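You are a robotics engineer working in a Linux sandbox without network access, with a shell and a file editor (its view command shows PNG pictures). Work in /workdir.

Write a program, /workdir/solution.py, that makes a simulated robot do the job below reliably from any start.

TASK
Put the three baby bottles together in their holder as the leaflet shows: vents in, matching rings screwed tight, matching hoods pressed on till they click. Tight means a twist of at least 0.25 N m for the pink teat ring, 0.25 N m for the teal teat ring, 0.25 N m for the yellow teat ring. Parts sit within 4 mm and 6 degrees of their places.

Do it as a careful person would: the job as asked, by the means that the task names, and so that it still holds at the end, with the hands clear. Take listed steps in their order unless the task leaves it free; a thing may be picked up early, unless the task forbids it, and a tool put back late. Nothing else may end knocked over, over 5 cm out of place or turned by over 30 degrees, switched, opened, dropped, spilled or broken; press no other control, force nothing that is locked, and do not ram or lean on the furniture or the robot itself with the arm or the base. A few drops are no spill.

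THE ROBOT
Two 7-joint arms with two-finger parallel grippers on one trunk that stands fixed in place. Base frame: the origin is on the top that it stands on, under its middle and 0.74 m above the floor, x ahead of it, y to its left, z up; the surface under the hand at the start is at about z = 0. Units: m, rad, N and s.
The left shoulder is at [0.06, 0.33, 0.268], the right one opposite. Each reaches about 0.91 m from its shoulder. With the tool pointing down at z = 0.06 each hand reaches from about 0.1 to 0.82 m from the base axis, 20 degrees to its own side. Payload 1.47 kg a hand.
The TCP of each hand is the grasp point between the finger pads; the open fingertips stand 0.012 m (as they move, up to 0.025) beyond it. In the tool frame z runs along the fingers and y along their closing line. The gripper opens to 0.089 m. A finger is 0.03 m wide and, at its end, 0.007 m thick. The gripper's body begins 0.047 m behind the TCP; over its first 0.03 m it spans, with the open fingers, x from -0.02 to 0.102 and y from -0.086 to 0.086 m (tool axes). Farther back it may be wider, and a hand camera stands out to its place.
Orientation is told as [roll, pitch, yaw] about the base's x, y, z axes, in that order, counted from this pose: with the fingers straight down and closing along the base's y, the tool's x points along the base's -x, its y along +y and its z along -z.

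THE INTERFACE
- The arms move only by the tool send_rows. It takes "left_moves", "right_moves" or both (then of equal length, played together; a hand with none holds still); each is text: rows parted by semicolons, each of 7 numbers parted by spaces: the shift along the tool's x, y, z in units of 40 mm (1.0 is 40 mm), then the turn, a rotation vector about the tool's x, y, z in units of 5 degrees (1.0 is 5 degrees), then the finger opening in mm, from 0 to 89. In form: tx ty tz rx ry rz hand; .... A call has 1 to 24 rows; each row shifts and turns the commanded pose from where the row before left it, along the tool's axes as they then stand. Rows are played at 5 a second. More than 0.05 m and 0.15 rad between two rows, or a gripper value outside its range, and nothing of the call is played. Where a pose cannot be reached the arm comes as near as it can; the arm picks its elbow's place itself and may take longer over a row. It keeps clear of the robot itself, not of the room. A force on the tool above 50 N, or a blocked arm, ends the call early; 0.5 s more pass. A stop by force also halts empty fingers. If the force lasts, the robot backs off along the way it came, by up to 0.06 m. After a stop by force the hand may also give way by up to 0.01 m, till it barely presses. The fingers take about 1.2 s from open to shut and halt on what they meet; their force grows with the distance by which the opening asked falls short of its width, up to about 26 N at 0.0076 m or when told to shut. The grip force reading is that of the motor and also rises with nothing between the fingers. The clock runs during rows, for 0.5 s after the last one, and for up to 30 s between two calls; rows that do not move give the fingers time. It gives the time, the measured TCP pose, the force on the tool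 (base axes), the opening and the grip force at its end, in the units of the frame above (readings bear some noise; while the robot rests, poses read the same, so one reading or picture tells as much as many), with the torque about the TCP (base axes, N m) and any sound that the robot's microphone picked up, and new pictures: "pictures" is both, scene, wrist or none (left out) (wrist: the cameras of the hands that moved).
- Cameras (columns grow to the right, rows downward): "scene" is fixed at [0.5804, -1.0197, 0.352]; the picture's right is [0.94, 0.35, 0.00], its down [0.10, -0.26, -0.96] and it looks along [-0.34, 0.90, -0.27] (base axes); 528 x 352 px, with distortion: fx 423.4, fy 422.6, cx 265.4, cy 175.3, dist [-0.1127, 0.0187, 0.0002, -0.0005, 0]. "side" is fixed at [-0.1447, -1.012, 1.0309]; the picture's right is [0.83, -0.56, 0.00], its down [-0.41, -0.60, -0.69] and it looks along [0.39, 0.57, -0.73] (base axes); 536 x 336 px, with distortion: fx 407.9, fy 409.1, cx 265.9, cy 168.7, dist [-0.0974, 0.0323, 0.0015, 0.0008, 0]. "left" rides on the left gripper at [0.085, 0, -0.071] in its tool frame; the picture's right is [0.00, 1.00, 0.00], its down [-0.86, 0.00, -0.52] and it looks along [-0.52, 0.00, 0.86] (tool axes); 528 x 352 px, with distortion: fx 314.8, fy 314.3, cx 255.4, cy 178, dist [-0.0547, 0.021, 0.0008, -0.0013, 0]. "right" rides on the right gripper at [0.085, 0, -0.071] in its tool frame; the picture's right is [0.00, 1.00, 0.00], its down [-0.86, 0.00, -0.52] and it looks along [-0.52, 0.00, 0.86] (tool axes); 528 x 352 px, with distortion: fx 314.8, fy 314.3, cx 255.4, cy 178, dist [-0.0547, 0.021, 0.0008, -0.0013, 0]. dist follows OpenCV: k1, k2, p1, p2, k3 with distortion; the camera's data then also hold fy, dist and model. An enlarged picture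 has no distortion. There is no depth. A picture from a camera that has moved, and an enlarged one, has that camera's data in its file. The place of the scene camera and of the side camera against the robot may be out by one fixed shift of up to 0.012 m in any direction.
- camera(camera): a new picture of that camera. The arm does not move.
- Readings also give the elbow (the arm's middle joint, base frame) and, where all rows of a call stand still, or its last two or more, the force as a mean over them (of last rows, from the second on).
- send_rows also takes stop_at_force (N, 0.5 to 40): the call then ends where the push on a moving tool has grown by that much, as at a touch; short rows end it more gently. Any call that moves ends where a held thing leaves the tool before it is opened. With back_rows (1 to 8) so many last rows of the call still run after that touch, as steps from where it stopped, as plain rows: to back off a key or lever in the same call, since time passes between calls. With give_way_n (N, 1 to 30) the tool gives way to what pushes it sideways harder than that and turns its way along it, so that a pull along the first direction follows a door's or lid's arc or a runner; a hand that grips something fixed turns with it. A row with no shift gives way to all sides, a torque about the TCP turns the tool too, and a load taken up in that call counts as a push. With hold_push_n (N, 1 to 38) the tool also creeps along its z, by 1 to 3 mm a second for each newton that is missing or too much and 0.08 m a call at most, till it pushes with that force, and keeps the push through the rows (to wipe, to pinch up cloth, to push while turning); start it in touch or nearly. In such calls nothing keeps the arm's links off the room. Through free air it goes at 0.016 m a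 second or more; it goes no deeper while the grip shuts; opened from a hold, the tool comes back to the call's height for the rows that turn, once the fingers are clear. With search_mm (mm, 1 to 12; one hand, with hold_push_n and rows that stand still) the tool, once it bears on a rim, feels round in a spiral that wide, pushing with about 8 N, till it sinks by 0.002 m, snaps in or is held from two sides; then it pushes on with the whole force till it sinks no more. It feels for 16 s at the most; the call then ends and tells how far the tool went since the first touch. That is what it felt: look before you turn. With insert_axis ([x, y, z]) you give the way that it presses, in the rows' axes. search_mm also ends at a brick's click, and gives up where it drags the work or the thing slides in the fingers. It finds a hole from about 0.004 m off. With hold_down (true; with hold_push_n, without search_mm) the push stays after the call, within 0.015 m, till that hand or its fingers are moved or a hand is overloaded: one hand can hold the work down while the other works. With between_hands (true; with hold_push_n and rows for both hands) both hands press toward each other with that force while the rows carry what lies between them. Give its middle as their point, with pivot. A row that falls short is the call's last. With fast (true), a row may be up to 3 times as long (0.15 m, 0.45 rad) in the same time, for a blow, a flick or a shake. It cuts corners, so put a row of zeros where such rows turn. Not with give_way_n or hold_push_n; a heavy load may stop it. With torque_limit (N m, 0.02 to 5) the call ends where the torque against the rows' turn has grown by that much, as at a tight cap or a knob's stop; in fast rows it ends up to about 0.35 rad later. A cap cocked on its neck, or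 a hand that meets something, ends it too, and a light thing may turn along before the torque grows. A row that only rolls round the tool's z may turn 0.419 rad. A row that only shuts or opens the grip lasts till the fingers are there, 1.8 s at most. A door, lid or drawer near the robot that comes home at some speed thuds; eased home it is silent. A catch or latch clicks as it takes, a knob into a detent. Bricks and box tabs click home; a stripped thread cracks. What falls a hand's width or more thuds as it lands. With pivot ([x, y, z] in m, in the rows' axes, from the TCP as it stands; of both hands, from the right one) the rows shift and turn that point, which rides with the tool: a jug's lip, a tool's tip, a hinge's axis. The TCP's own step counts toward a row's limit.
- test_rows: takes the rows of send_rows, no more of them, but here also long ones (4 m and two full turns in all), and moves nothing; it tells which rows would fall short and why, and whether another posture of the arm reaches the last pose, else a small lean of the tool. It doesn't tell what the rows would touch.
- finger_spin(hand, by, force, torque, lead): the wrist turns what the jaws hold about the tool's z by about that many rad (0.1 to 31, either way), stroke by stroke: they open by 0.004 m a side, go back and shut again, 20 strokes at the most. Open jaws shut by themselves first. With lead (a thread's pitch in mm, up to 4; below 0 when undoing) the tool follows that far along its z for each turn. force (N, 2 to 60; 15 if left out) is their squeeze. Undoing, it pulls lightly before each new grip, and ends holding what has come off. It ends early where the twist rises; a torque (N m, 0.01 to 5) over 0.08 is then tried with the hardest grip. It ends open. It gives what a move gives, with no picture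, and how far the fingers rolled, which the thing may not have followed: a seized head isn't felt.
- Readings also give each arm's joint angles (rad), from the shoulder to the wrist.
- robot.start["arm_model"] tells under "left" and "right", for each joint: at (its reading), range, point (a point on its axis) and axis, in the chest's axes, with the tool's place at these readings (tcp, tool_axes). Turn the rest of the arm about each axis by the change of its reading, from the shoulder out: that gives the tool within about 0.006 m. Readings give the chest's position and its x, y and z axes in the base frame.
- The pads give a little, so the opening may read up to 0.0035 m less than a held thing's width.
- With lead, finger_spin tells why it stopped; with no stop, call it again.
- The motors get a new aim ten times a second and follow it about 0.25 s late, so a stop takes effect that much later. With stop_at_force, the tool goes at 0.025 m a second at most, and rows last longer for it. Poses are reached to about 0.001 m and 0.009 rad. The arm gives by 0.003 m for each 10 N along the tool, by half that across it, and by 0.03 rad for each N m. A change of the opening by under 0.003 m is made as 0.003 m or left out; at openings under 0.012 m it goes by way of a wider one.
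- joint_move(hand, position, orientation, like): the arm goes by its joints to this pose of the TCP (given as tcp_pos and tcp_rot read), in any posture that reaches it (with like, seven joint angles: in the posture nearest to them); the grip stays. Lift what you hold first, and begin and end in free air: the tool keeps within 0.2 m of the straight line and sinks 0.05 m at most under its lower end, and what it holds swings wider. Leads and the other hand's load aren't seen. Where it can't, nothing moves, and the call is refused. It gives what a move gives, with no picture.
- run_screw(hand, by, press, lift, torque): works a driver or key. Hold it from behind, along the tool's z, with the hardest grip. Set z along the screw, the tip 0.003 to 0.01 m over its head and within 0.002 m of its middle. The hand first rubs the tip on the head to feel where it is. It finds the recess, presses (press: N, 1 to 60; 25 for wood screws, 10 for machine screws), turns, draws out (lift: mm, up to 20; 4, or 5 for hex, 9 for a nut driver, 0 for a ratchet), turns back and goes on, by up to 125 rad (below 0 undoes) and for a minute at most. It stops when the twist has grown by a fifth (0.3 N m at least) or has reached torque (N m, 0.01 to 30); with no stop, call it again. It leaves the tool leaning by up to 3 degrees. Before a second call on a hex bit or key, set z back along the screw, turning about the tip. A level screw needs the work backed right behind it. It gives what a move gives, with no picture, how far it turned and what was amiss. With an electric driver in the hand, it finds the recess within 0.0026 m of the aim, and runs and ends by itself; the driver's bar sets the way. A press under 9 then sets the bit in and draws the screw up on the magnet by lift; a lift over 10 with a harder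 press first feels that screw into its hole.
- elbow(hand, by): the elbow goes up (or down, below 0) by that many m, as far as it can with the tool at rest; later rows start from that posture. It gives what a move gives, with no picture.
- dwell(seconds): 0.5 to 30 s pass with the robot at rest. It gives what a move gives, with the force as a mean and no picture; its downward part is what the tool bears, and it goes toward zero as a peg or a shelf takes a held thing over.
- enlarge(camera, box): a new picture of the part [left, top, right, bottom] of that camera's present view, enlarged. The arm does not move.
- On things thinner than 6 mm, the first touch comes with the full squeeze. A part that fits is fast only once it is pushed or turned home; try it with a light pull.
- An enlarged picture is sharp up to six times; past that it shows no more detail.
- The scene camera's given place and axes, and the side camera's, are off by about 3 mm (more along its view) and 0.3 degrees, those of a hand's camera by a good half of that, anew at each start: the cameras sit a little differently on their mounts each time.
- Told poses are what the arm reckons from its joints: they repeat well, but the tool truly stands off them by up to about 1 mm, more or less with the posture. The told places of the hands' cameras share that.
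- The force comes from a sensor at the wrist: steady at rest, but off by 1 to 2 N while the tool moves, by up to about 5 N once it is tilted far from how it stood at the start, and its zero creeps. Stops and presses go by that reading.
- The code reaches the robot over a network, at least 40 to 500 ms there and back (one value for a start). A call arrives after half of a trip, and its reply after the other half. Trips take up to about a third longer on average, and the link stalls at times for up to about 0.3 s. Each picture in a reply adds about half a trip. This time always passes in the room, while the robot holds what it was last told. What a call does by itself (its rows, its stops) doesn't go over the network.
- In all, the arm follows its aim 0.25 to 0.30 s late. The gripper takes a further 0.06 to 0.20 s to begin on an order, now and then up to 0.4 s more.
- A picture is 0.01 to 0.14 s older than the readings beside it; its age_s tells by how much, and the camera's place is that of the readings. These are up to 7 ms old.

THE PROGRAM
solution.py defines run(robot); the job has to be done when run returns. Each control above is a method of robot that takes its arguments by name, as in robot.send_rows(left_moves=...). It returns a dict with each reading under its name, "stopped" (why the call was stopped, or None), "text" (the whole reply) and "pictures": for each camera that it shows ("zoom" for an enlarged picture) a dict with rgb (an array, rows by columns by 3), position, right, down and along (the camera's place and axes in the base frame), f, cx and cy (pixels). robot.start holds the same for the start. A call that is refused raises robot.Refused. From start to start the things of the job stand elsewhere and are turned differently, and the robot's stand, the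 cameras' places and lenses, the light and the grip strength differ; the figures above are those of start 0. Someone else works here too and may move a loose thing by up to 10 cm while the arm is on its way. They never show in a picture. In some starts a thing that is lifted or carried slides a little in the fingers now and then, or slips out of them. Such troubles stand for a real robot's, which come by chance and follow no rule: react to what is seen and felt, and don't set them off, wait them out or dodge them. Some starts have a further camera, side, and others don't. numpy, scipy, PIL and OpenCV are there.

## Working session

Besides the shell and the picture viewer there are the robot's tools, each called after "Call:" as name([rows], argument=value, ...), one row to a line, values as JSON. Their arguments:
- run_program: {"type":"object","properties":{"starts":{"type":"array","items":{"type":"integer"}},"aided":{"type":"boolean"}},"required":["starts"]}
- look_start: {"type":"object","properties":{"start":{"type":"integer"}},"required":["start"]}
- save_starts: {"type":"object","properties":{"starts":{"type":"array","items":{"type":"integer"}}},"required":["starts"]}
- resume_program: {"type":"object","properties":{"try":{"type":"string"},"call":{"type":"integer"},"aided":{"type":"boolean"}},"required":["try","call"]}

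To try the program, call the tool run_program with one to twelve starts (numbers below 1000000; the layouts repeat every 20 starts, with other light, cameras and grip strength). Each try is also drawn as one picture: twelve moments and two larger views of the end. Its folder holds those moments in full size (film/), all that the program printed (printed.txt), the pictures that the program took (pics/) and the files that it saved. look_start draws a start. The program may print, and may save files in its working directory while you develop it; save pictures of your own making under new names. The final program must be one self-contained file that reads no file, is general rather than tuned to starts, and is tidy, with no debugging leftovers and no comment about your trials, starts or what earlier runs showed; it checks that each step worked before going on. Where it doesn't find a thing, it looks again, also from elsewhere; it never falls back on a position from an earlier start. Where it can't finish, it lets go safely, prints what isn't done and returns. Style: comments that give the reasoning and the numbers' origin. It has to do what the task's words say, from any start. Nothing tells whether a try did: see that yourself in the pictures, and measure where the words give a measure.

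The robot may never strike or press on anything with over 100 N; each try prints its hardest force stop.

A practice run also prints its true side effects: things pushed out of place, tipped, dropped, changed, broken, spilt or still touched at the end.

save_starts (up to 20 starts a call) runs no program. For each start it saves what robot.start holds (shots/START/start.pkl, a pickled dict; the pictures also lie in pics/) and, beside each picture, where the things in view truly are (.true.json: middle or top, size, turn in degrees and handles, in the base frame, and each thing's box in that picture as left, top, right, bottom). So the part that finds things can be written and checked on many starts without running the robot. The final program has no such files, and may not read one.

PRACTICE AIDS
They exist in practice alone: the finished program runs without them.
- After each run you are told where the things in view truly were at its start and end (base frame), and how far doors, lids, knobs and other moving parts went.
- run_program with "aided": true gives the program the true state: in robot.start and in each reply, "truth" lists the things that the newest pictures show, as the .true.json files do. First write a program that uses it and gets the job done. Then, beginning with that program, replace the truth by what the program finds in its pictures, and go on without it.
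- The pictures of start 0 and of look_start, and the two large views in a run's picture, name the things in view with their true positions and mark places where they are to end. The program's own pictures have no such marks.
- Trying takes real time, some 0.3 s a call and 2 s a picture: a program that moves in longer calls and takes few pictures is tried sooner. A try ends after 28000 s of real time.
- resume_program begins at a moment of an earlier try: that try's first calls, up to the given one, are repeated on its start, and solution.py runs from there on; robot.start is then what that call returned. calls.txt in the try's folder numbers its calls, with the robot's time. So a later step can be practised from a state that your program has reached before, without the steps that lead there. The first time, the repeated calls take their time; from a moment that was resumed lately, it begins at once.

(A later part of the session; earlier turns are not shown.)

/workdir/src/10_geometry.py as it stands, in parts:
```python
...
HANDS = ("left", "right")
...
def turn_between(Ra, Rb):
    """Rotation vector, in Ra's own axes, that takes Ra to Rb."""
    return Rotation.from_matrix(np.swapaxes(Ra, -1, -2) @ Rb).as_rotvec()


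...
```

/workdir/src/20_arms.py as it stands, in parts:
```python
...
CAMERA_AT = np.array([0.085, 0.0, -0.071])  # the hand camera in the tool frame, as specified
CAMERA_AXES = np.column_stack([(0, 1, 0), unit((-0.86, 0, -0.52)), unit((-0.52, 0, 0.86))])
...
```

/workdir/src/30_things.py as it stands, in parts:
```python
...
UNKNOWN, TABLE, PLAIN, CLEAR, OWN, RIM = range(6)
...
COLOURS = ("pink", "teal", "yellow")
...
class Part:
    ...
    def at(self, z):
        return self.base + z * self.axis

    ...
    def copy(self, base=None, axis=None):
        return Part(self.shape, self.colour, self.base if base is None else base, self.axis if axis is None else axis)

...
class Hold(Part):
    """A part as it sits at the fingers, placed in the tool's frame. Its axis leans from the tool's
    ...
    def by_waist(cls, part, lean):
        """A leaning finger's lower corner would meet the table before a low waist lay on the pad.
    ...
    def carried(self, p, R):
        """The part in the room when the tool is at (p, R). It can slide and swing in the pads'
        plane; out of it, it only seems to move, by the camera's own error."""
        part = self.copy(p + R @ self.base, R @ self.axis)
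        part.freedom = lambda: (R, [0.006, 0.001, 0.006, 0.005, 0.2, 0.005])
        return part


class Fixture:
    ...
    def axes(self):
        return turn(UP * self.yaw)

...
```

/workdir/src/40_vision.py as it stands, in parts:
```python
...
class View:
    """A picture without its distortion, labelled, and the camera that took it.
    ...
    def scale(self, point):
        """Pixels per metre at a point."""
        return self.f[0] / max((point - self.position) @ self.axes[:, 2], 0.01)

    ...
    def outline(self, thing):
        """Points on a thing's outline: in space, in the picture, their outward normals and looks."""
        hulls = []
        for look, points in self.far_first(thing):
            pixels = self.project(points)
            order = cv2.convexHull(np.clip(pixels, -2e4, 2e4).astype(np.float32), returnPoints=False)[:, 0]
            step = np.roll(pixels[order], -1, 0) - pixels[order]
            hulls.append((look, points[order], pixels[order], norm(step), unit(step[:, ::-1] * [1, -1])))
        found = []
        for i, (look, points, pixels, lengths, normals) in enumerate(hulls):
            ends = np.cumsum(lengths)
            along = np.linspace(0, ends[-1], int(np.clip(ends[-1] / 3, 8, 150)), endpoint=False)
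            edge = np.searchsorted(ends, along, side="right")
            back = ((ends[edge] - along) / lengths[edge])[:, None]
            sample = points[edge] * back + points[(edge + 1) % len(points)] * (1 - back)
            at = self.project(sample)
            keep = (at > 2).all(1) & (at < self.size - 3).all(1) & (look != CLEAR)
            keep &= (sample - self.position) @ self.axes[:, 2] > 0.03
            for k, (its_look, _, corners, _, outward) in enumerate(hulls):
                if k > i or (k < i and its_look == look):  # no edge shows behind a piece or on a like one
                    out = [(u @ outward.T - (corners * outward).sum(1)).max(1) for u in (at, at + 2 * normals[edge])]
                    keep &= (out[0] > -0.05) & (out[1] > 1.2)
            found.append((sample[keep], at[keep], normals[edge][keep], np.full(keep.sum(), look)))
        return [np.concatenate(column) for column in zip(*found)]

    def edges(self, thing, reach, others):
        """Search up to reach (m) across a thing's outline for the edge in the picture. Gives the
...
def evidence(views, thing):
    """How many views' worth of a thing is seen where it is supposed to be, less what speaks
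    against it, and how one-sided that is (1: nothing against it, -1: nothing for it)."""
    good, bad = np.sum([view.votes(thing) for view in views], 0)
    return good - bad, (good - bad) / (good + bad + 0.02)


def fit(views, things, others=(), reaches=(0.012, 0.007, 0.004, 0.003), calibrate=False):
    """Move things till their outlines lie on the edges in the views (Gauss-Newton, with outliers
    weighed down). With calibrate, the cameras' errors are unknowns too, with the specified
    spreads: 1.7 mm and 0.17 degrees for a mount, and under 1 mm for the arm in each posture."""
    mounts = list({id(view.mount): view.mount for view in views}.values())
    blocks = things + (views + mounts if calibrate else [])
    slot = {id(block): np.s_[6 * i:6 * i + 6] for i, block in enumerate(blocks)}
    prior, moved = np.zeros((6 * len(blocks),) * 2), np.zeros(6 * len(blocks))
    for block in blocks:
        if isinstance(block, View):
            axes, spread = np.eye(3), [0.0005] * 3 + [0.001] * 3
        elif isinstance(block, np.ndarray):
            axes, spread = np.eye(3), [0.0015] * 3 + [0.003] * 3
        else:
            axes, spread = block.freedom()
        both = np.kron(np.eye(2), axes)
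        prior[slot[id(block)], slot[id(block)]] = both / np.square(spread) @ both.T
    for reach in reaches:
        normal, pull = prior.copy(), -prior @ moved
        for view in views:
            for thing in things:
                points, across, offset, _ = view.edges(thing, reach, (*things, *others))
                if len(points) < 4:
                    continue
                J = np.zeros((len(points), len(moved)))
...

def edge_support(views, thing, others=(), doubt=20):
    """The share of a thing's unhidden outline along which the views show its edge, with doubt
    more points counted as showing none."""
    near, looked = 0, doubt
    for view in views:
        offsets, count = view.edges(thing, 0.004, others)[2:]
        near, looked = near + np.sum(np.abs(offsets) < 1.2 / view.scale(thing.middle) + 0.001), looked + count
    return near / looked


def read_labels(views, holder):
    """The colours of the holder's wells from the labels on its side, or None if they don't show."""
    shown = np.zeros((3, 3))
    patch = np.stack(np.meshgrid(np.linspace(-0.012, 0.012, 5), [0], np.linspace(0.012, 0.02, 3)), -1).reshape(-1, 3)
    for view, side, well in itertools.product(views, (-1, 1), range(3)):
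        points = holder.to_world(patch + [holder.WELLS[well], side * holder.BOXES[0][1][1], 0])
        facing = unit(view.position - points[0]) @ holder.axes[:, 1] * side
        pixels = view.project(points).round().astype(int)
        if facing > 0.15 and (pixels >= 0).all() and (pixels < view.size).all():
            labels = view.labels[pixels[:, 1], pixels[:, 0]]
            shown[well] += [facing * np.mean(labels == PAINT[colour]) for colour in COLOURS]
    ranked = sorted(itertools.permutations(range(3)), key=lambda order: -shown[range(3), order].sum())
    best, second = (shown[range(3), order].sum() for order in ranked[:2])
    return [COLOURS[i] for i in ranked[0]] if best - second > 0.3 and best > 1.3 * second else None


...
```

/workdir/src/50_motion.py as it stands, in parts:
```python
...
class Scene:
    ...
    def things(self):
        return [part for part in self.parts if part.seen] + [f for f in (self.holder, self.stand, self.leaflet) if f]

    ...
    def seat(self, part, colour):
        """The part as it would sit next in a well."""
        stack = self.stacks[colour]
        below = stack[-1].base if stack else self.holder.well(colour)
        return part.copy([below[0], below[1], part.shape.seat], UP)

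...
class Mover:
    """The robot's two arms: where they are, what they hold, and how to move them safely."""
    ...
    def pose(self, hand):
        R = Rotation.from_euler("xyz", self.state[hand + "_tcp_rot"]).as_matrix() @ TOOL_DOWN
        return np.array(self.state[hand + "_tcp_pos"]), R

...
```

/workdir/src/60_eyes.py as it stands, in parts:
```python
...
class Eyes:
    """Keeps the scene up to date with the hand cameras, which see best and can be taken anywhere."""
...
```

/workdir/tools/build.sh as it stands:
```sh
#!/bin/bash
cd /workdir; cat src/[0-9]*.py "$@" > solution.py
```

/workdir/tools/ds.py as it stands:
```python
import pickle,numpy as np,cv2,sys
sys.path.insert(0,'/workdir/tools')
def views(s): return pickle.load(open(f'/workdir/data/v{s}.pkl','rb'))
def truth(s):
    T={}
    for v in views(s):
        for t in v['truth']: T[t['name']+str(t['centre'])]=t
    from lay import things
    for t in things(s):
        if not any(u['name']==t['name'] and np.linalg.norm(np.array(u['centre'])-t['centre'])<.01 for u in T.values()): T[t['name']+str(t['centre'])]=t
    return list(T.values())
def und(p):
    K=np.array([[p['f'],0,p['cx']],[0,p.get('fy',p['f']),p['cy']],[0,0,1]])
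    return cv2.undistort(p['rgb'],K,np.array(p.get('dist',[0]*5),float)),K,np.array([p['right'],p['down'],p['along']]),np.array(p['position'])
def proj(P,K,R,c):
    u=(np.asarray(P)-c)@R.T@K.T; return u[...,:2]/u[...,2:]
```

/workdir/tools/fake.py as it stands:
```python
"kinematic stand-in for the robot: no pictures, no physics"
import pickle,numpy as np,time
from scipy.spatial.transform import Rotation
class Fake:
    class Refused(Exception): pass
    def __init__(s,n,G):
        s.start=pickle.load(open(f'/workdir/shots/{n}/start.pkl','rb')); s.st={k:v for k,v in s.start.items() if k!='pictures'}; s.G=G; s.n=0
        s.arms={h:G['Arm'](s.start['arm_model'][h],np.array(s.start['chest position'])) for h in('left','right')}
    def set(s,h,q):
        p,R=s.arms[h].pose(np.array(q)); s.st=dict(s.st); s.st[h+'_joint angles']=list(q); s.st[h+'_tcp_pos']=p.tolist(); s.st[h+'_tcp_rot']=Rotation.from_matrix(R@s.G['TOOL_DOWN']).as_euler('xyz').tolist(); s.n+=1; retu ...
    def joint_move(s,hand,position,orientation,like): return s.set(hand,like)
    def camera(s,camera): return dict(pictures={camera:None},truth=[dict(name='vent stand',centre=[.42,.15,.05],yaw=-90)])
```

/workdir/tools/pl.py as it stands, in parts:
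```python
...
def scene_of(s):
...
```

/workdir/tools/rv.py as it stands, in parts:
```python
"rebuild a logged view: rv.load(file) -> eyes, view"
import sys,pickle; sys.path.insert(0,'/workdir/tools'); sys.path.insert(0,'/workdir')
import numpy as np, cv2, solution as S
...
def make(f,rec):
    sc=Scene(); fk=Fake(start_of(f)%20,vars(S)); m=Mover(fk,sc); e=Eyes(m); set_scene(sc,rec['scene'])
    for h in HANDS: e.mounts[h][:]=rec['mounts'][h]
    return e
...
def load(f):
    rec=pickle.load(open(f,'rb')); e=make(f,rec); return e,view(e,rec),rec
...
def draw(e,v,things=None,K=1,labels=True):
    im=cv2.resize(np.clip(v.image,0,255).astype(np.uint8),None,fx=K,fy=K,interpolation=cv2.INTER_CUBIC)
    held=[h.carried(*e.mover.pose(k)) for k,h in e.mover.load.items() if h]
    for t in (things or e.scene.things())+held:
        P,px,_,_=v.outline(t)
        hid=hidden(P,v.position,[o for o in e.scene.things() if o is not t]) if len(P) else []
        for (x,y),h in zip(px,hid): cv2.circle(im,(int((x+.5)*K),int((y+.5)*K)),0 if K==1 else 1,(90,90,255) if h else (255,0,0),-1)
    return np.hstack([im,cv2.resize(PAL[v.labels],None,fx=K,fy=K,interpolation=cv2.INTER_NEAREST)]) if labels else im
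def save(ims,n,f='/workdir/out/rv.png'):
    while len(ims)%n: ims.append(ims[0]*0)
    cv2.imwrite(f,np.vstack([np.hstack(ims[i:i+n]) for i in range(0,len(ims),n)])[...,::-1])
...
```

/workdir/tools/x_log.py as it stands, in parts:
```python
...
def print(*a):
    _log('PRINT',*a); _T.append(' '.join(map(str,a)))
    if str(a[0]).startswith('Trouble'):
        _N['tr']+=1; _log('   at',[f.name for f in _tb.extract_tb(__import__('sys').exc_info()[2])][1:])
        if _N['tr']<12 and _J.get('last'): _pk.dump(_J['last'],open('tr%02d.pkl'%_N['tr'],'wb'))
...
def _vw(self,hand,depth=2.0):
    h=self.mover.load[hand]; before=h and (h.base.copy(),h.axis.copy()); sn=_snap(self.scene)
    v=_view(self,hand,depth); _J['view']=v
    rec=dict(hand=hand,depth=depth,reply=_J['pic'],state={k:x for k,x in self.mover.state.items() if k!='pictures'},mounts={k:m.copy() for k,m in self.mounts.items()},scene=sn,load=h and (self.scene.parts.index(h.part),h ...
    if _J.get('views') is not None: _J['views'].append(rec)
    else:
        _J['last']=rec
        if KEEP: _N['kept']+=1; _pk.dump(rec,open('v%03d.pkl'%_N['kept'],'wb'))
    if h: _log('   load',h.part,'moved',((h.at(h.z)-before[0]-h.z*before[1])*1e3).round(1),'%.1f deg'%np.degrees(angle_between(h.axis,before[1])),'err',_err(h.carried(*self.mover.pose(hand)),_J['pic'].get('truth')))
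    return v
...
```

View /workdir/out/rv.png

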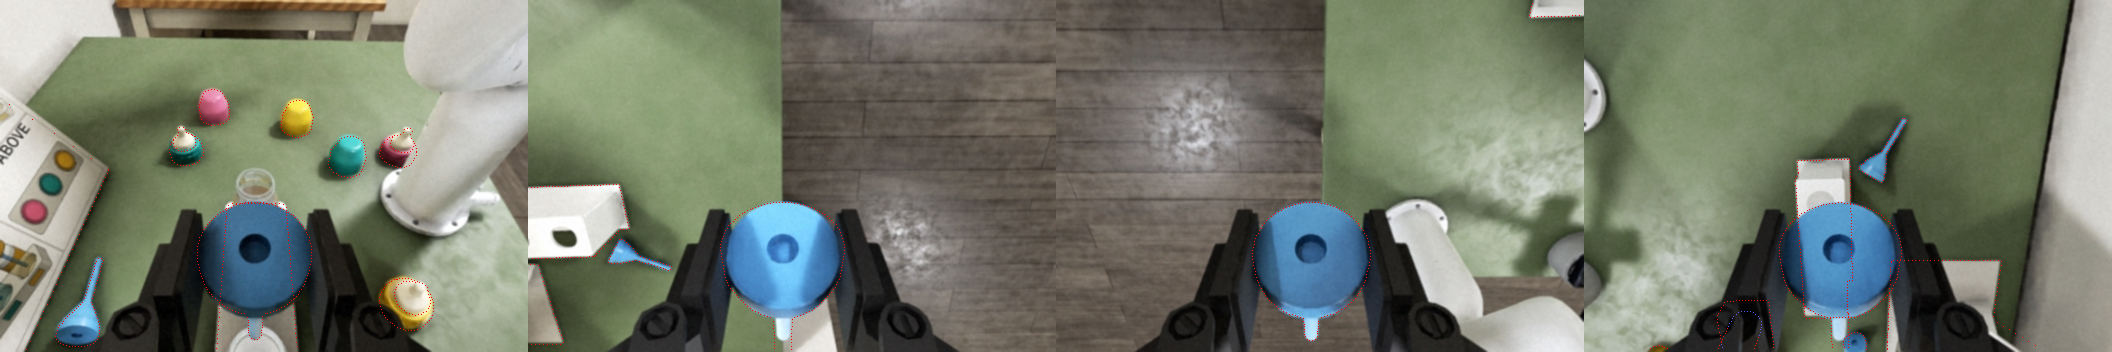

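```bash
cd /workdir; python3 - <<'E'
f='src/40_vision.py'; s=open(f).read()
a=s.index("            keep = (at > 2).all(1) & (at < self.size - 3).all(1) & (look != CLEAR)"); b=s.index("        return [np.concatenate(column) for column in zip(*found)]")
s=s[:a]+'''            keep = (at > 2).all(1) & (at < self.size - 3).all(1) & ((sample - self.position) @ self.axes[:, 2] > 0.03)
            on_paint = np.zeros(len(at), bool)
            for k, (its_look, _, corners, _, outward) in enumerate(hulls):
                out = [(u @ outward.T - (corners * outward).sum(1)).max(1) for u in (at, at + 2 * normals[edge])]
                if k > i or (k < i and its_look == look):  # no edge shows behind a piece or on a like one
                    keep &= (out[0] > -0.05) & (out[1] > 1.2)
                elif k < i:
                    on_paint |= out[1] < -2
            # A clear piece has no edge of its own, but the paint behind it ends there.
            sense, look, keep = (-1, thing.paint, keep & on_paint) if look == CLEAR else (1, look, keep)
            found.append((sample[keep], at[keep], sense * normals[edge][keep], np.full(keep.sum(), look)))
'''+s[b:]
s=s.replace("reaches=(0.012, 0.007, 0.004, 0.003), calibrate=False):","reaches=(0.012, 0.007, 0.004, 0.003), together=False, calibrate=False):")
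s=s.replace("""    weighed down). With calibrate,""","""    weighed down), each by itself or together. With calibrate,""")
s=s.replace("slot = {id(block): np.s_[6 * i:6 * i + 6] for i, block in enumerate(blocks)}\n    prior, moved = np.zeros((6 * len(blocks),) * 2), np.zeros(6 * len(blocks))",
"count = 1 if together else len(blocks)\n    slot = {id(block): 6 * (i % count) + np.arange(6) for i, block in enumerate(blocks)}\n    prior, moved = np.zeros((6 * count, 6 * count)), np.zeros(6 * count)")
s=s.replace("prior[slot[id(block)], slot[id(block)]] =","prior[np.ix_(slot[id(block)], slot[id(block)])] =")
a=s.index("def edge_support("); b=s.index("def read_labels")
s=s[:a]+'''def edge_counts(views, thing, others=()):
    """At how many points of a thing's outline the views show its edge, and at how many they could."""
    near = looked = 0
    for view in views:
        offsets, count = view.edges(thing, 0.004, others)[2:]
        near, looked = near + np.sum(np.abs(offsets) < 1.2 / view.scale(thing.middle) + 0.001), looked + count
    return near, looked


def edge_support(views, thing, others=(), doubt=20):
    """The share of these, with doubt more points counted as showing no edge."""
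    near, looked = edge_counts(views, thing, others)
    return near / (looked + doubt)


'''+s[b:]
open(f,'w').write(s)
E
tools/build.sh; cat > /tmp/g.py <<'E'
import sys; sys.path.insert(0,'/workdir/tools')
from rv import *
d='runs/023_start0/'
def tr(rec,name): return np.array([t for t in rec['reply']['truth'] if t['name']==name][0]['centre'])
for n,c,st in((1,'pink',0),(2,'pink',0),(6,'teal',0),(7,'teal',0),(11,'yellow',0),(12,'yellow',0),(5,'pink',1),(10,'teal',1),(15,'yellow',1),(10,'pink',1),(15,'teal',1)):
    e,v,rec=load(d+'v%03d.pkl'%n); p=e.scene.parts[COLOURS.index(c)]; o=e.scene.things(); out=[]
    for sh in((0,0,0),(.004,0,0),(0,.005,0),(-.004,-.004,0)):
        q=p.copy(p.base+sh); fit([v],[q],[t for t in o if t is not p]); out.append(((q.middle-tr(rec,c+' bottle'))*1e3).round(1)[:2].tolist())
    print(n,c,out,edge_counts([v],q,[t for t in o if t is not p]))
S_=pickle.load(open(d+'sv03.pkl','rb')); e=make(d,S_['views'][0]); V=[view(e,r) for r in S_['views'][:10]]
for c in COLOURS:
    p=e.scene.stacks[c][0]; o=e.scene.things(); fit(V,[p],o); print(c,p.base,edge_counts(V,p,o),evidence(V,p))
    for k in (3,6,9):
        q=e.scene.seat(e.scene.parts[k+COLOURS.index(c)],c); print('    ',q,edge_counts(V,q,o),evidence(V,q))
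E
python3 /tmp/g.py
```

```text
1 pink [[0.3, -0.1], [0.3, -0.1], [0.3, -0.0], [0.3, -0.1]] (np.int64(90), np.int64(94))
2 pink [[0.2, -0.2], [0.2, -0.2], [0.2, -0.2], [0.2, -0.2]] (np.int64(105), np.int64(110))
6 teal [[0.2, 0.4], [0.2, 0.4], [0.2, 0.4], [0.2, 0.4]] (np.int64(83), np.int64(94))
7 teal [[0.3, 0.2], [0.3, 0.2], [0.3, 0.2], [0.3, 0.2]] (np.int64(104), np.int64(111))
11 yellow [[-0.2, -0.4], [-0.2, -0.4], [-0.2, -0.4], [-0.2, -0.4]] (np.int64(83), np.int64(92))
12 yellow [[-0.4, -0.6], [-0.4, -0.6], [-0.4, -0.6], [-0.4, -0.6]] (np.int64(100), np.int64(110))
5 pink [[0.3, -0.2], [0.3, -0.2], [0.3, -0.2], [0.3, -0.2]] (np.int64(52), np.int64(58))
10 teal [[-0.1, 0.2], [-0.1, 0.2], [-0.1, 0.2], [-0.1, 0.2]] (np.int64(44), np.int64(56))
15 yellow [[-0.2, 0.3], [-0.2, 0.3], [-0.2, 0.3], [-0.2, 0.3]] (np.int64(41), np.int64(57))
10 pink [[0.9, -1.1], [0.9, -1.1], [0.9, -1.1], [0.9, -1.1]] (np.int64(49), np.int64(52))
15 teal [[-0.2, -0.9], [-0.2, -0.9], [-0.2, -0.9], [-0.2, -0.9]] (np.int64(43), np.int64(52))
pink [ 0.3096 -0.0811  0.0079] (np.int64(106), np.int64(137)) (np.float64(3.1754510498683537), np.float64(0.932237039835497))
     blue vent (np.int64(0), np.int64(136)) (np.float64(-0.8321701608938477), np.float64(-0.9765305089079606))
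     pink teat ring (np.int64(18), np.int64(371)) (np.float64(-1.2086775275859905), np.float64(-0.9797442910508961))
     pink hood (np.int64(0), np.int64(258)) (np.float64(-2.020925283778802), np.float64(-0.9857251469306234))
teal [ 0.3136 -0.1672  0.0078] (np.int64(106), np.int64(172)) (np.float64(1.1642524087339632), np.float64(0.41227366270313803))
     blue vent (np.int64(0), np.int64(120)) (np.float64(-1.0269126038075536), np.float64(-0.9808962085972971))
     teal teat ring (np.int64(12), np.int64(356)) (np.float64(-0.8846388225537959), np.float64(-0.9778917292720867))
     teal hood (np.int64(0), np.int64(229)) (np.float64(-1.4168499604967928), np.float64(-0.9860806621777788))
yellow [ 0.3167 -0.2534  0.0079] (np.int64(89), np.int64(143)) (np.float64(2.0455079391427295), np.float64(0.7246275988899191))
     blue vent (np.int64(0), np.int64(154)) (np.float64(-1.183279324954757), np.float64(-0.9833787553852037))
     yellow teat ring (np.int64(17), np.int64(421)) (np.float64(-1.0667381189072354), np.float64(-0.9474079132462297))
     yellow hood (np.int64(0), np.int64(280)) (np.float64(-2.1605775634466258), np.float64(-0.9792906105607717))
```

```bash
cd /workdir; cat > /tmp/f.py <<'E'
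import sys; sys.path.insert(0,'/workdir/tools')
from rv import *
d='runs/023_start0/'
recs=[pickle.load(open(d+'v018.pkl','rb'))]+pickle.load(open(d+'sv06.pkl','rb'))['views']
ims=[]
for r in recs[:3]:
    e=make(d,r); v=View(r['reply']['pictures']['left'],e.mounts['left']); e.mover.state=r['state']; p,R=e.mover.pose(r['hand'])
    h=Hold.by_waist(e.scene.parts[3],np.radians(72)); h.base+=np.array([-.0439,0,.0275])-h.middle; part=h.carried(p,R)
    print(e.mounts['left'],edge_counts([v],part),evidence([v],part))
    P,ac,off,n=v.edges(part,.004,()); print((off*1e3).round(1))
    im=draw(e,v,[part],K=4); ims.append(np.vstack([im[750:1400,700:1350],im[750:1400,2112+700:2112+1350]]))
save(ims,3)
E
python3 /tmp/f.py
```

```text
[ 0.0004  0.0005  0.0021 -0.0004  0.0008  0.0029] (np.int64(57), np.int64(136)) (np.float64(0.6783319048484796), np.float64(0.762045946728488))
[-4.8 -4.8 -4.9 -2.9 -2.8  0.   0.5  0.6  0.6  0.9 -2.1 -2.  -2.4 -2.7 -2.8 -2.9 -3.  -3.  -3.  -3.  -3.  -2.5 -2.4 -2.4 -2.4 -2.4 -2.1 -2.2 -2.1 -2.  -1.9 -2.  -1.9 -2.1 -1.9 -1.9 -1.4 -1.3 -1.4
 -1.3 -1.7 -1.7 -2.1 -1.  -2.1 -2.1 -1.9 -1.7 -1.7 -1.3 -1.5  0.   0.3  0.5  0.7  0.7  0.8  0.9  1.   1.1  1.2  1.2  1.   1.2  1.2  1.2  1.3  1.4  1.3  1.3  1.4  1.3  1.2  1.3  1.1  1.1  1.   1.
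  0.9  0.8  0.7  0.6  0.4  0.4  0.3  0.2  0.  -0.1 -0.2 -0.3 -0.5 -0.8 -0.7 -0.9 -1.1 -1.4 -1.8 -2.  -1.9 -2.  -2.3 -2.1 -2.1 -2. ]
[ 0.0004  0.0005  0.0021 -0.0004  0.0008  0.0029] (np.int64(94), np.int64(136)) (np.float64(0.7518684532456609), np.float64(0.6960970008089181))
[-0.4 -0.4 -0.4 -0.3 -0.4 -3.5  1.4  1.9  2.3  2.6 -1.8 -2.  -2.  -2.2 -1.3 -2.5 -2.6 -1.  -1.  -0.9 -0.8 -0.8 -0.9 -0.7 -0.6 -0.6 -0.6 -0.6 -0.4 -0.4 -0.5 -0.4 -0.2 -0.1 -0.  -0.  -0.1 -0.1 -0.
  0.  -0.1 -2.3 -2.3 -2.2 -2.2 -2.  -1.8 -0.4 -0.5 -1.4 -1.3 -1.1 -1.1 -0.9  2.9  2.4  2.   1.8  1.6  1.4  1.4  1.4  1.4  1.6  1.8  2.1 -0.9 -0.7 -0.6 -0.6 -0.6 -0.6 -0.6 -0.6 -0.4 -0.3 -0.4 -0.4
 -0.4 -0.4 -0.4 -0.3 -0.3 -0.4 -0.4 -0.4 -0.4 -0.4 -0.3 -0.4 -0.4 -0.4 -0.4 -0.5 -0.6 -0.5 -0.7 -0.7 -0.7 -0.8 -0.9 -0.9 -0.9 -1.1 -1.3 -1.2 -1.3 -1.5  1.5  1.3  1.1  0.8  0.7  0.7  0.7  0.8  1.
  1.2]
[ 0.0004  0.0005  0.0021 -0.0004  0.0008  0.0029] (np.int64(93), np.int64(134)) (np.float64(0.7698366484106773), np.float64(0.7466316526679364))
[ 1.2  1.2  1.2  1.2  1.1  0.7  0.2 -0.3 -0.7 -1.  -1.1 -1.  -1.  -1.1 -1.  -0.3 -0.3 -0.6 -0.6 -1.  -0.3 -0.3 -0.2 -0.3 -0.3 -0.4 -0.4 -0.4 -0.5 -0.5 -0.5 -0.5 -0.6 -0.7 -0.6 -0.7 -0.8 -0.9 -1.2
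 -1.3 -1.2 -1.2 -1.3 -1.5 -1.5 -1.4 -1.4 -1.7 -1.8 -2.  -1.9 -2.  -2.  -1.9 -2.  -2.1 -2.  -3.  -3.  -2.6 -2.6 -2.6 -2.5 -1.9 -2.7 -2.4 -2.4 -2.6 -2.5 -2.3 -2.1  0.7 -1.7 -1.5 -1.4 -1.3 -1.3 -1.2
 -1.  -0.8 -0.7 -0.6 -0.5 -0.3 -0.2 -0.1  0.   0.1  0.1  0.3  0.4  0.4  0.6  0.6  0.7  0.6  0.8  0.9  0.8  0.9  0.9  0.9  0.9  1.   1.   0.9  1.   1.   0.9  0.9  0.9  0.8  0.6  0.8  0.6  0.5  0.4
  0.7  2.9  2.5  2.5  2.4  2.5  2.6  2.8  3.1]
```

View /workdir/out/rv.png

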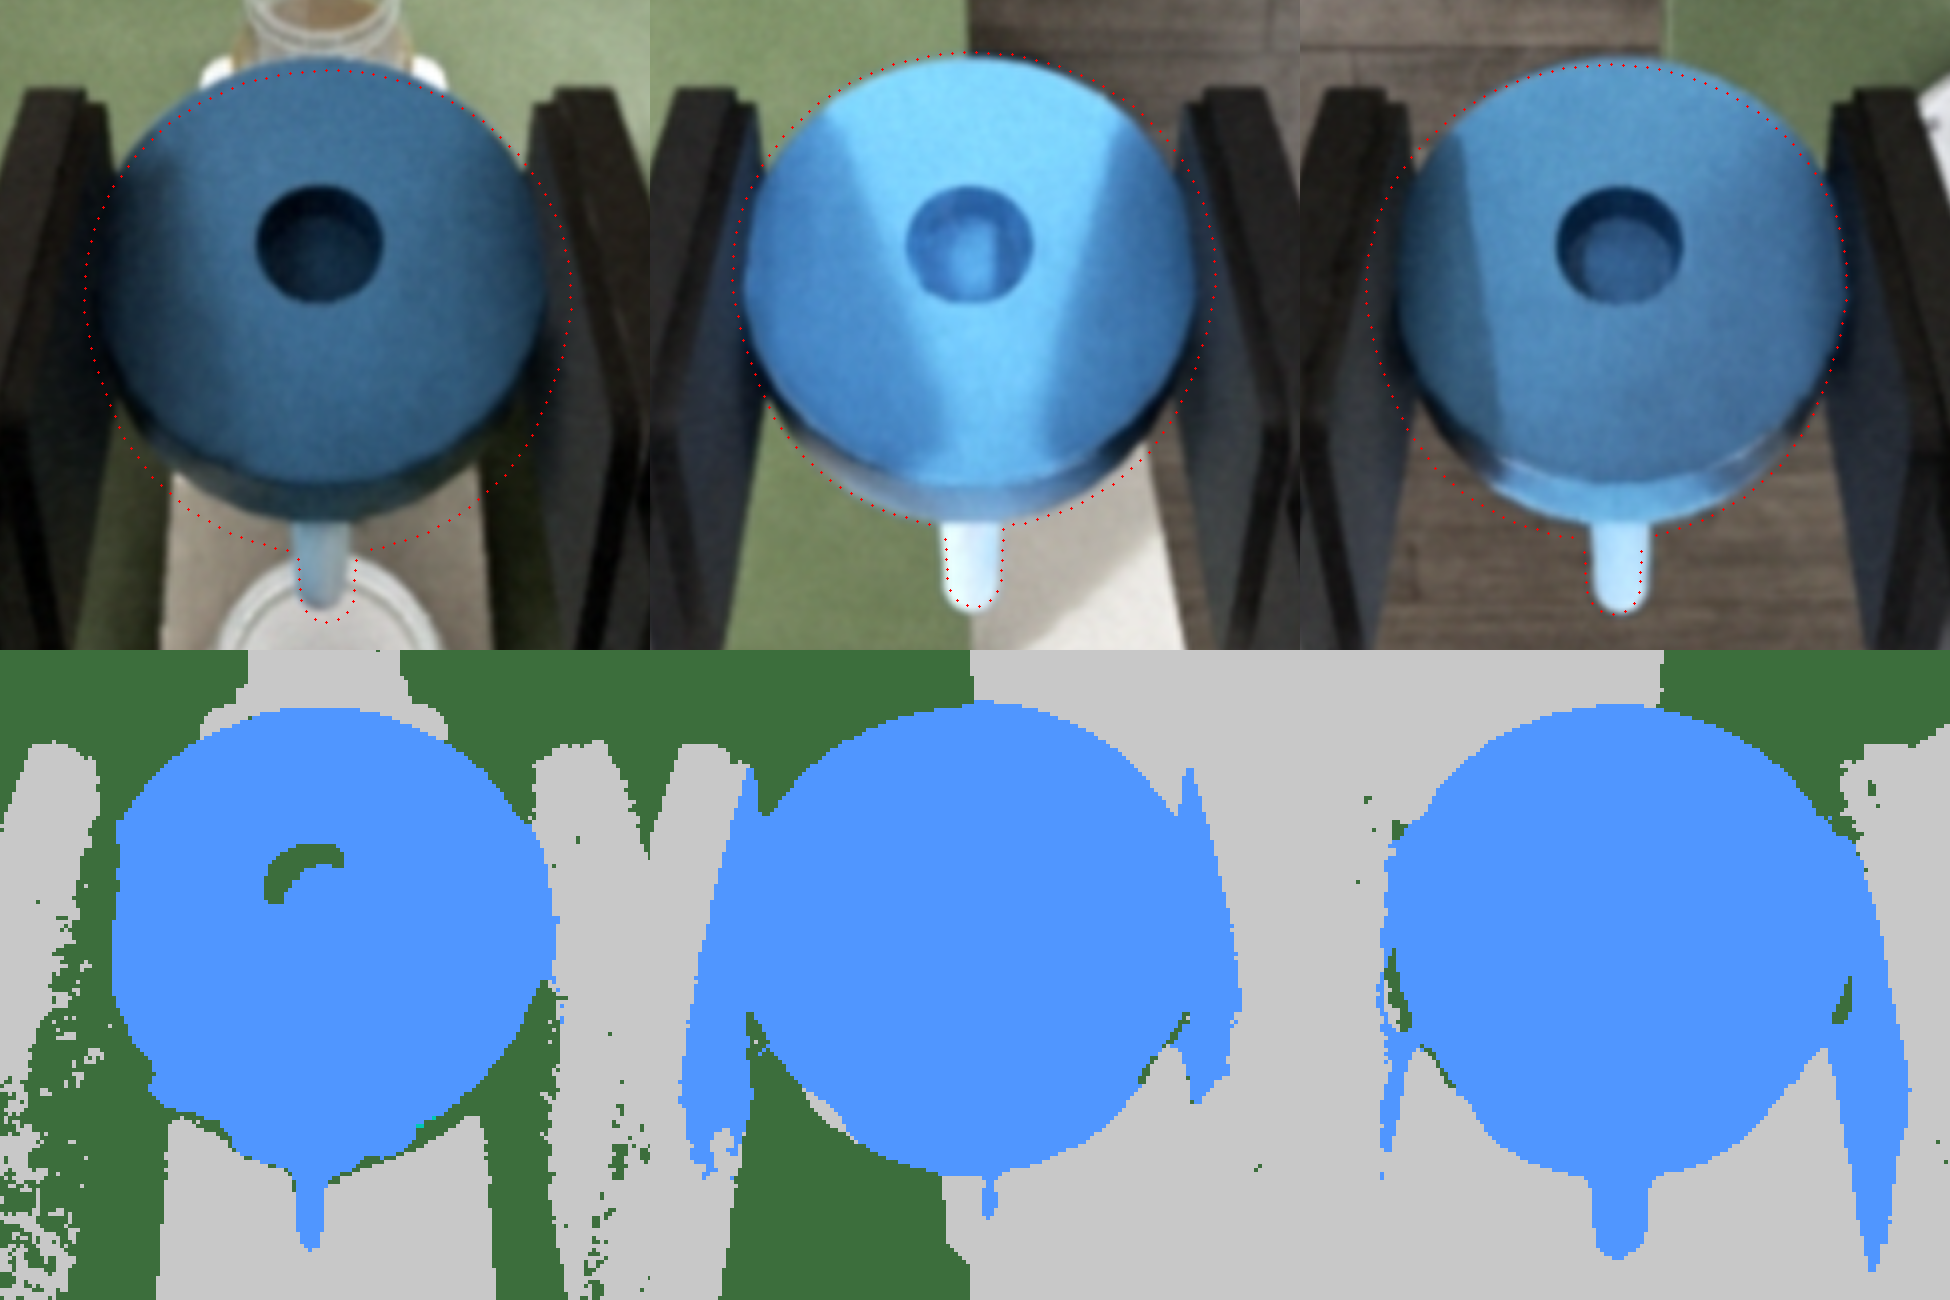

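```bash
cd /workdir; cat > /tmp/f.py <<'E'
import sys,glob; sys.path.insert(0,'/workdir/tools')
from rv import *
d='runs/023_start0/'
recs=[pickle.load(open(d+'v%03d.pkl'%n,'rb')) for n in(1,3,4,8,9,18)]+pickle.load(open(d+'sv06.pkl','rb'))['views']+pickle.load(open(d+'sv02.pkl','rb'))['views']
e=make(d,recs[0]); m=e.mover
for r in recs:
    h=r['hand']; m.state=r['state']; p0,R0=m.pose(h); m.state=r['reply']; p,R=m.pose(h); pic=r['reply']['pictures'][h]
    A=np.column_stack([pic['right'],pic['down'],pic['along']])
    print(h[0],'%.2f'%(r['reply']['t']-r['state']['t']),((p-p0)*1e3).round(1),(turn_between(R0,R)*1e3).round(1),'cam',((pic['position']-p)@R*1e3).round(1),(turn_between(R@CAMERA_AXES,A)*1e3).round(1),pic.get('age_s'))
for s in range(0,20,3):
    st=pickle.load(open(f'shots/{s}/start.pkl','rb')); m.state=st
    for h in HANDS:
        p,R=m.pose(h); pic=st['pictures'][h]; A=np.column_stack([pic['right'],pic['down'],pic['along']]); print(s,h,((pic['position']-p)@R*1e3).round(1),(turn_between(R@CAMERA_AXES,A)*1e3).round(1),end=' ')
    print()
E
python3 /tmp/f.py
```

```text
Traceback (most recent call last):
  File "/tmp/f.py", line 7, in <module>
    h=r['hand']; m.state=r['state']; p0,R0=m.pose(h); m.state=r['reply']; p,R=m.pose(h); pic=r['reply']['pictures'][h]
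                                                                              ~~~~~~^^^
  File "/workdir/solution.py", line 946, in pose
    R = Rotation.from_euler("xyz", self.state[hand + "_tcp_rot"]).as_matrix() @ TOOL_DOWN
                                   ~~~~~~~~~~^^^^^^^^^^^^^^^^^^^
KeyError: 'left_tcp_rot'
```

```bash
cd /workdir; python3 - <<'E'
import pickle
r=pickle.load(open('runs/023_start0/v018.pkl','rb'))['reply']; print({k:v for k,v in r.items() if k not in('truth','pictures')}); print({k:v for k,v in r['pictures']['left'].items() if k!='rgb'})
E
sed -i "s/m.state=r\['reply'\]; p,R=m.pose(h)/p,R=p0,R0/; s/'%.2f'%(r\['reply'\]\['t'\]-r\['state'\]\['t'\]),((p-p0)\*1e3).round(1),(turn_between(R0,R)\*1e3).round(1),//" /tmp/f.py; python3 /tmp/f.py
```

```text
{'stopped': None, 'text': 'taken', 'taken': ''}
{'position': array([ 0.3086, -0.028 ,  0.3977]), 'right': array([-9.991e-01, -4.160e-02, -6.000e-04]), 'down': array([-0.0312,  0.7579, -0.6517]), 'along': array([ 0.0276, -0.6511, -0.7586]), 'f': 314.8, 'cx': 255.4, 'cy': 178.0, 'fy': 314.3, 'dist': array([-0.0547,  0.021 ,  0.0008, -0.0013,  0.    ]), 'model': 'radial', 'age_s': 0.032}
l cam [ 86.    0.  -71.2] [ 1.5 -0.1 -2.9] 0.018
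l cam [ 86.2   0.1 -71.1] [ 1.3 -0.4 -2.3] 0.021
l cam [ 86.1   0.1 -70.3] [-0.3 -0.8 -1. ] 0.037
l cam [ 86.2  -0.  -70.9] [ 0.6 -0.3 -1.5] 0.039
l cam [ 85.7  -0.1 -70.8] [ 0.3  1.1 -1.2] 0.048
l cam [ 85.6  -0.6 -69.8] [ 0.6 -1.4 -0.7] 0.032
l cam [ 84.7  -0.5 -71.3] [-1.3  0.5 -0.1] 0.042
l cam [ 85.9   0.9 -71.2] [ 0.1  1.4 -1. ] 0.027
l cam [ 84.6   0.6 -71.3] [ 1.1  1.1 -1. ] 0.036
l cam [ 84.4  -0.8 -71.2] [-0.2 -0.4 -0.6] 0.031
l cam [ 85.7   0.8 -70.9] [ 0.3  0.8 -1.4] 0.046
l cam [ 84.8   0.7 -71.1] [-0.8  1.  -0.4] 0.048
l cam [ 85.7   0.8 -71. ] [ 0.7  0.9 -1.2] 0.027
l cam [ 84.7  -0.7 -71.1] [ 0.7 -0.5 -2.1] 0.049
r cam [ 85.2   0.9 -70. ] [ 0.3 -0.3 -0.7] 0.034
r cam [ 84.8  -0.6 -70.3] [ 1.2  0.1 -2. ] 0.026
r cam [ 84.3   0.7 -70.4] [ 0.4 -1.5 -0.8] 0.041
r cam [ 84.7  -0.5 -70.1] [ 0.4 -0.3 -1.2] 0.02
r cam [ 85.    0.9 -70.1] [ 0.1  0.5 -0. ] 0.039
0 left [ 84.5  -0.8 -71. ] [ 0.1  1.4 -1. ] 0 right [ 85.7   0.6 -70.4] [ 0.7  1.  -1. ] 
3 left [ 84.8   0.7 -70.8] [-1.  -2.3  1.4] 3 right [ 85.4  -0.6 -70.3] [-1.3 -0.7  0.4] 
6 left [ 84.4  -0.8 -70.9] [-0.5  0.3  0.2] 6 right [ 85.2   0.7 -70.4] [-1.  -0.  -0.3] 
9 left [ 85.1   1.1 -71.1] [-0.9  1.6 -1. ] 9 right [ 85.1  -1.  -70.4] [0.1 2.5 0.1] 
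12 left [ 85.3  -0.9 -71.1] [ 1.7 -1.4 -0.3] 12 right [ 84.7   0.2 -70.5] [ 1.4 -1.7  0.1] 
15 left [ 84.6  -1.1 -71.1] [ 0.9  1.1 -1. ] 15 right [ 85.    0.8 -70.2] [ 2.6  1.1 -0.2] 
18 left [ 85.2  -1.  -70.9] [ 0.4 -1.3 -0.1] 18 right [ 84.8   0.6 -70.3] [ 1.  -0.1 -0.4] 
```

```bash
cd /workdir; cat tools/lf.py | head -30; cat > /tmp/h.py <<'E'
import sys; sys.path.insert(0,'/workdir/tools')
from pl import *
import copy
np.set_printoptions(precision=2,suppress=True,linewidth=200)
for s in map(int,sys.argv[1:]):
  D=ds.views(s); truth=[t for v in D for t in v['truth']]
  for mode in(0,1):
    sc=scene_of(s); fk=Fake(s,vars(S)); m=Mover(fk,sc); e=Eyes(m); V=[]; off={h:[] for h in HANDS}
    for v in D:
        m.state=v['state']; pic=dict(v['pic']); p,R=m.pose(v['hand']); off[v['hand']].append((pic['position']-p-R@CAMERA_AT)*1e3)
        if mode: pic['position']=p+R@CAMERA_AT; pic['right'],pic['down'],pic['along']=(R@CAMERA_AXES).T
        fk.camera=lambda camera:dict(pictures={camera:pic}); V.append(e.view(v['hand']))
    fit(V,[t for t in sc.things() if t is not sc.leaflet],sc.things(),reaches=(.008,.006,.005,.004,.003,.003),calibrate=True)
    E=np.array([min((p.middle-t['centre'] for t in truth),key=norm) for p in sc.parts])*1e3
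    print(s,mode,'mean',E.mean(0),'sd',E.std(0),'view err',np.sqrt(np.mean([v.error**2 for v in V],0))*1e3, '' if mode else ['%s±%s'%(np.mean(o,0),np.std(o,0)) for o in off.values()])
E
OMP_NUM_THREADS=1 python3 /tmp/h.py 0 3 6 9 12 15 18
```

```text
import sys; sys.path.insert(0,'/workdir/tools')
from pl import *
from ev import err
for s in map(int,sys.argv[1:]):
    sc=scene_of(s); T=ds.truth(s); print(s,[round(float(norm(err(t,T)[0])),1) for t in sc.things()])
0 0 mean [ 0.32  0.02 -0.16] sd [0.43 0.43 0.62] view err [0.17 0.12 0.23 0.23 0.39 0.37] ['[ 0.64 -0.78  0.16]±[0.1  0.13 0.23]', '[-0.36  0.46 -0.76]±[0.18 0.14 0.15]']
0 1 mean [-0.12 -0.1  -0.2 ] sd [0.31 0.39 0.54] view err [0.19 0.15 0.15 0.36 0.34 0.48] 
3 0 mean [ 0.54  0.12 -0.34] sd [0.36 0.56 0.29] view err [0.17 0.2  0.19 0.35 0.44 0.25] ['[0.5  0.92 0.04]±[0.22 0.14 0.18]', '[-0.46 -0.64 -0.69]±[0.14 0.24 0.15]']
3 1 mean [ 0.32  0.36 -0.26] sd [0.3  0.37 0.33] view err [0.18 0.15 0.21 0.37 0.33 0.33] 
6 0 mean [ 0.33 -0.13 -0.22] sd [0.49 0.41 0.36] view err [0.23 0.09 0.31 0.33 0.51 0.33] ['[ 0.83 -0.89  0.  ]±[0.25 0.23 0.25]', '[-0.25  0.82 -0.84]±[0.22 0.22 0.21]']
6 1 mean [-0.17 -0.25 -0.26] sd [0.37 0.3  0.3 ] view err [0.16 0.1  0.25 0.37 0.34 0.52] 
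9 0 mean [ 0.35  1.01 -0.21] sd [0.29 0.56 0.49] view err [0.31 0.23 0.18 0.3  0.44 0.48] ['[0.01 1.1  0.12]±[0.27 0.24 0.29]', '[-0.16 -0.88 -0.67]±[0.13 0.17 0.16]']
9 1 mean [ 0.15  0.23 -0.22] sd [0.33 0.26 0.39] view err [0.18 0.18 0.18 0.24 0.45 0.49] 
12 0 mean [-0.53 -0.75 -0.25] sd [0.66 0.45 0.38] view err [0.3  0.21 0.35 0.47 0.58 0.41] ['[-0.37 -0.85  0.04]±[0.17 0.28 0.23]', '[ 0.4   0.69 -0.48]±[0.32 0.18 0.17]']
12 1 mean [-0.33 -0.12 -0.19] sd [0.47 0.46 0.45] view err [0.25 0.16 0.21 0.34 0.45 0.43] 
15 0 mean [-0.82 -0.04 -0.33] sd [0.65 0.72 0.25] view err [0.29 0.25 0.4  0.5  0.56 0.49] ['[ 0.38 -0.92  0.03]±[0.23 0.27 0.16]', '[-0.06  0.7  -0.74]±[0.2  0.15 0.16]']
15 1 mean [-0.19  0.06 -0.3 ] sd [0.52 0.37 0.26] view err [0.24 0.15 0.25 0.29 0.36 0.58] 
18 0 mean [ 0.26 -0.33 -0.31] sd [0.58 0.36 0.25] view err [0.26 0.26 0.23 0.58 0.43 0.32] ['[-0.15 -0.73 -0.12]±[0.12 0.25 0.3 ]', '[ 0.39  0.54 -0.63]±[0.27 0.23 0.17]']
18 1 mean [ 0.02 -0.06 -0.32] sd [0.52 0.58 0.25] view err [0.28 0.23 0.22 0.58 0.57 0.68] 
```

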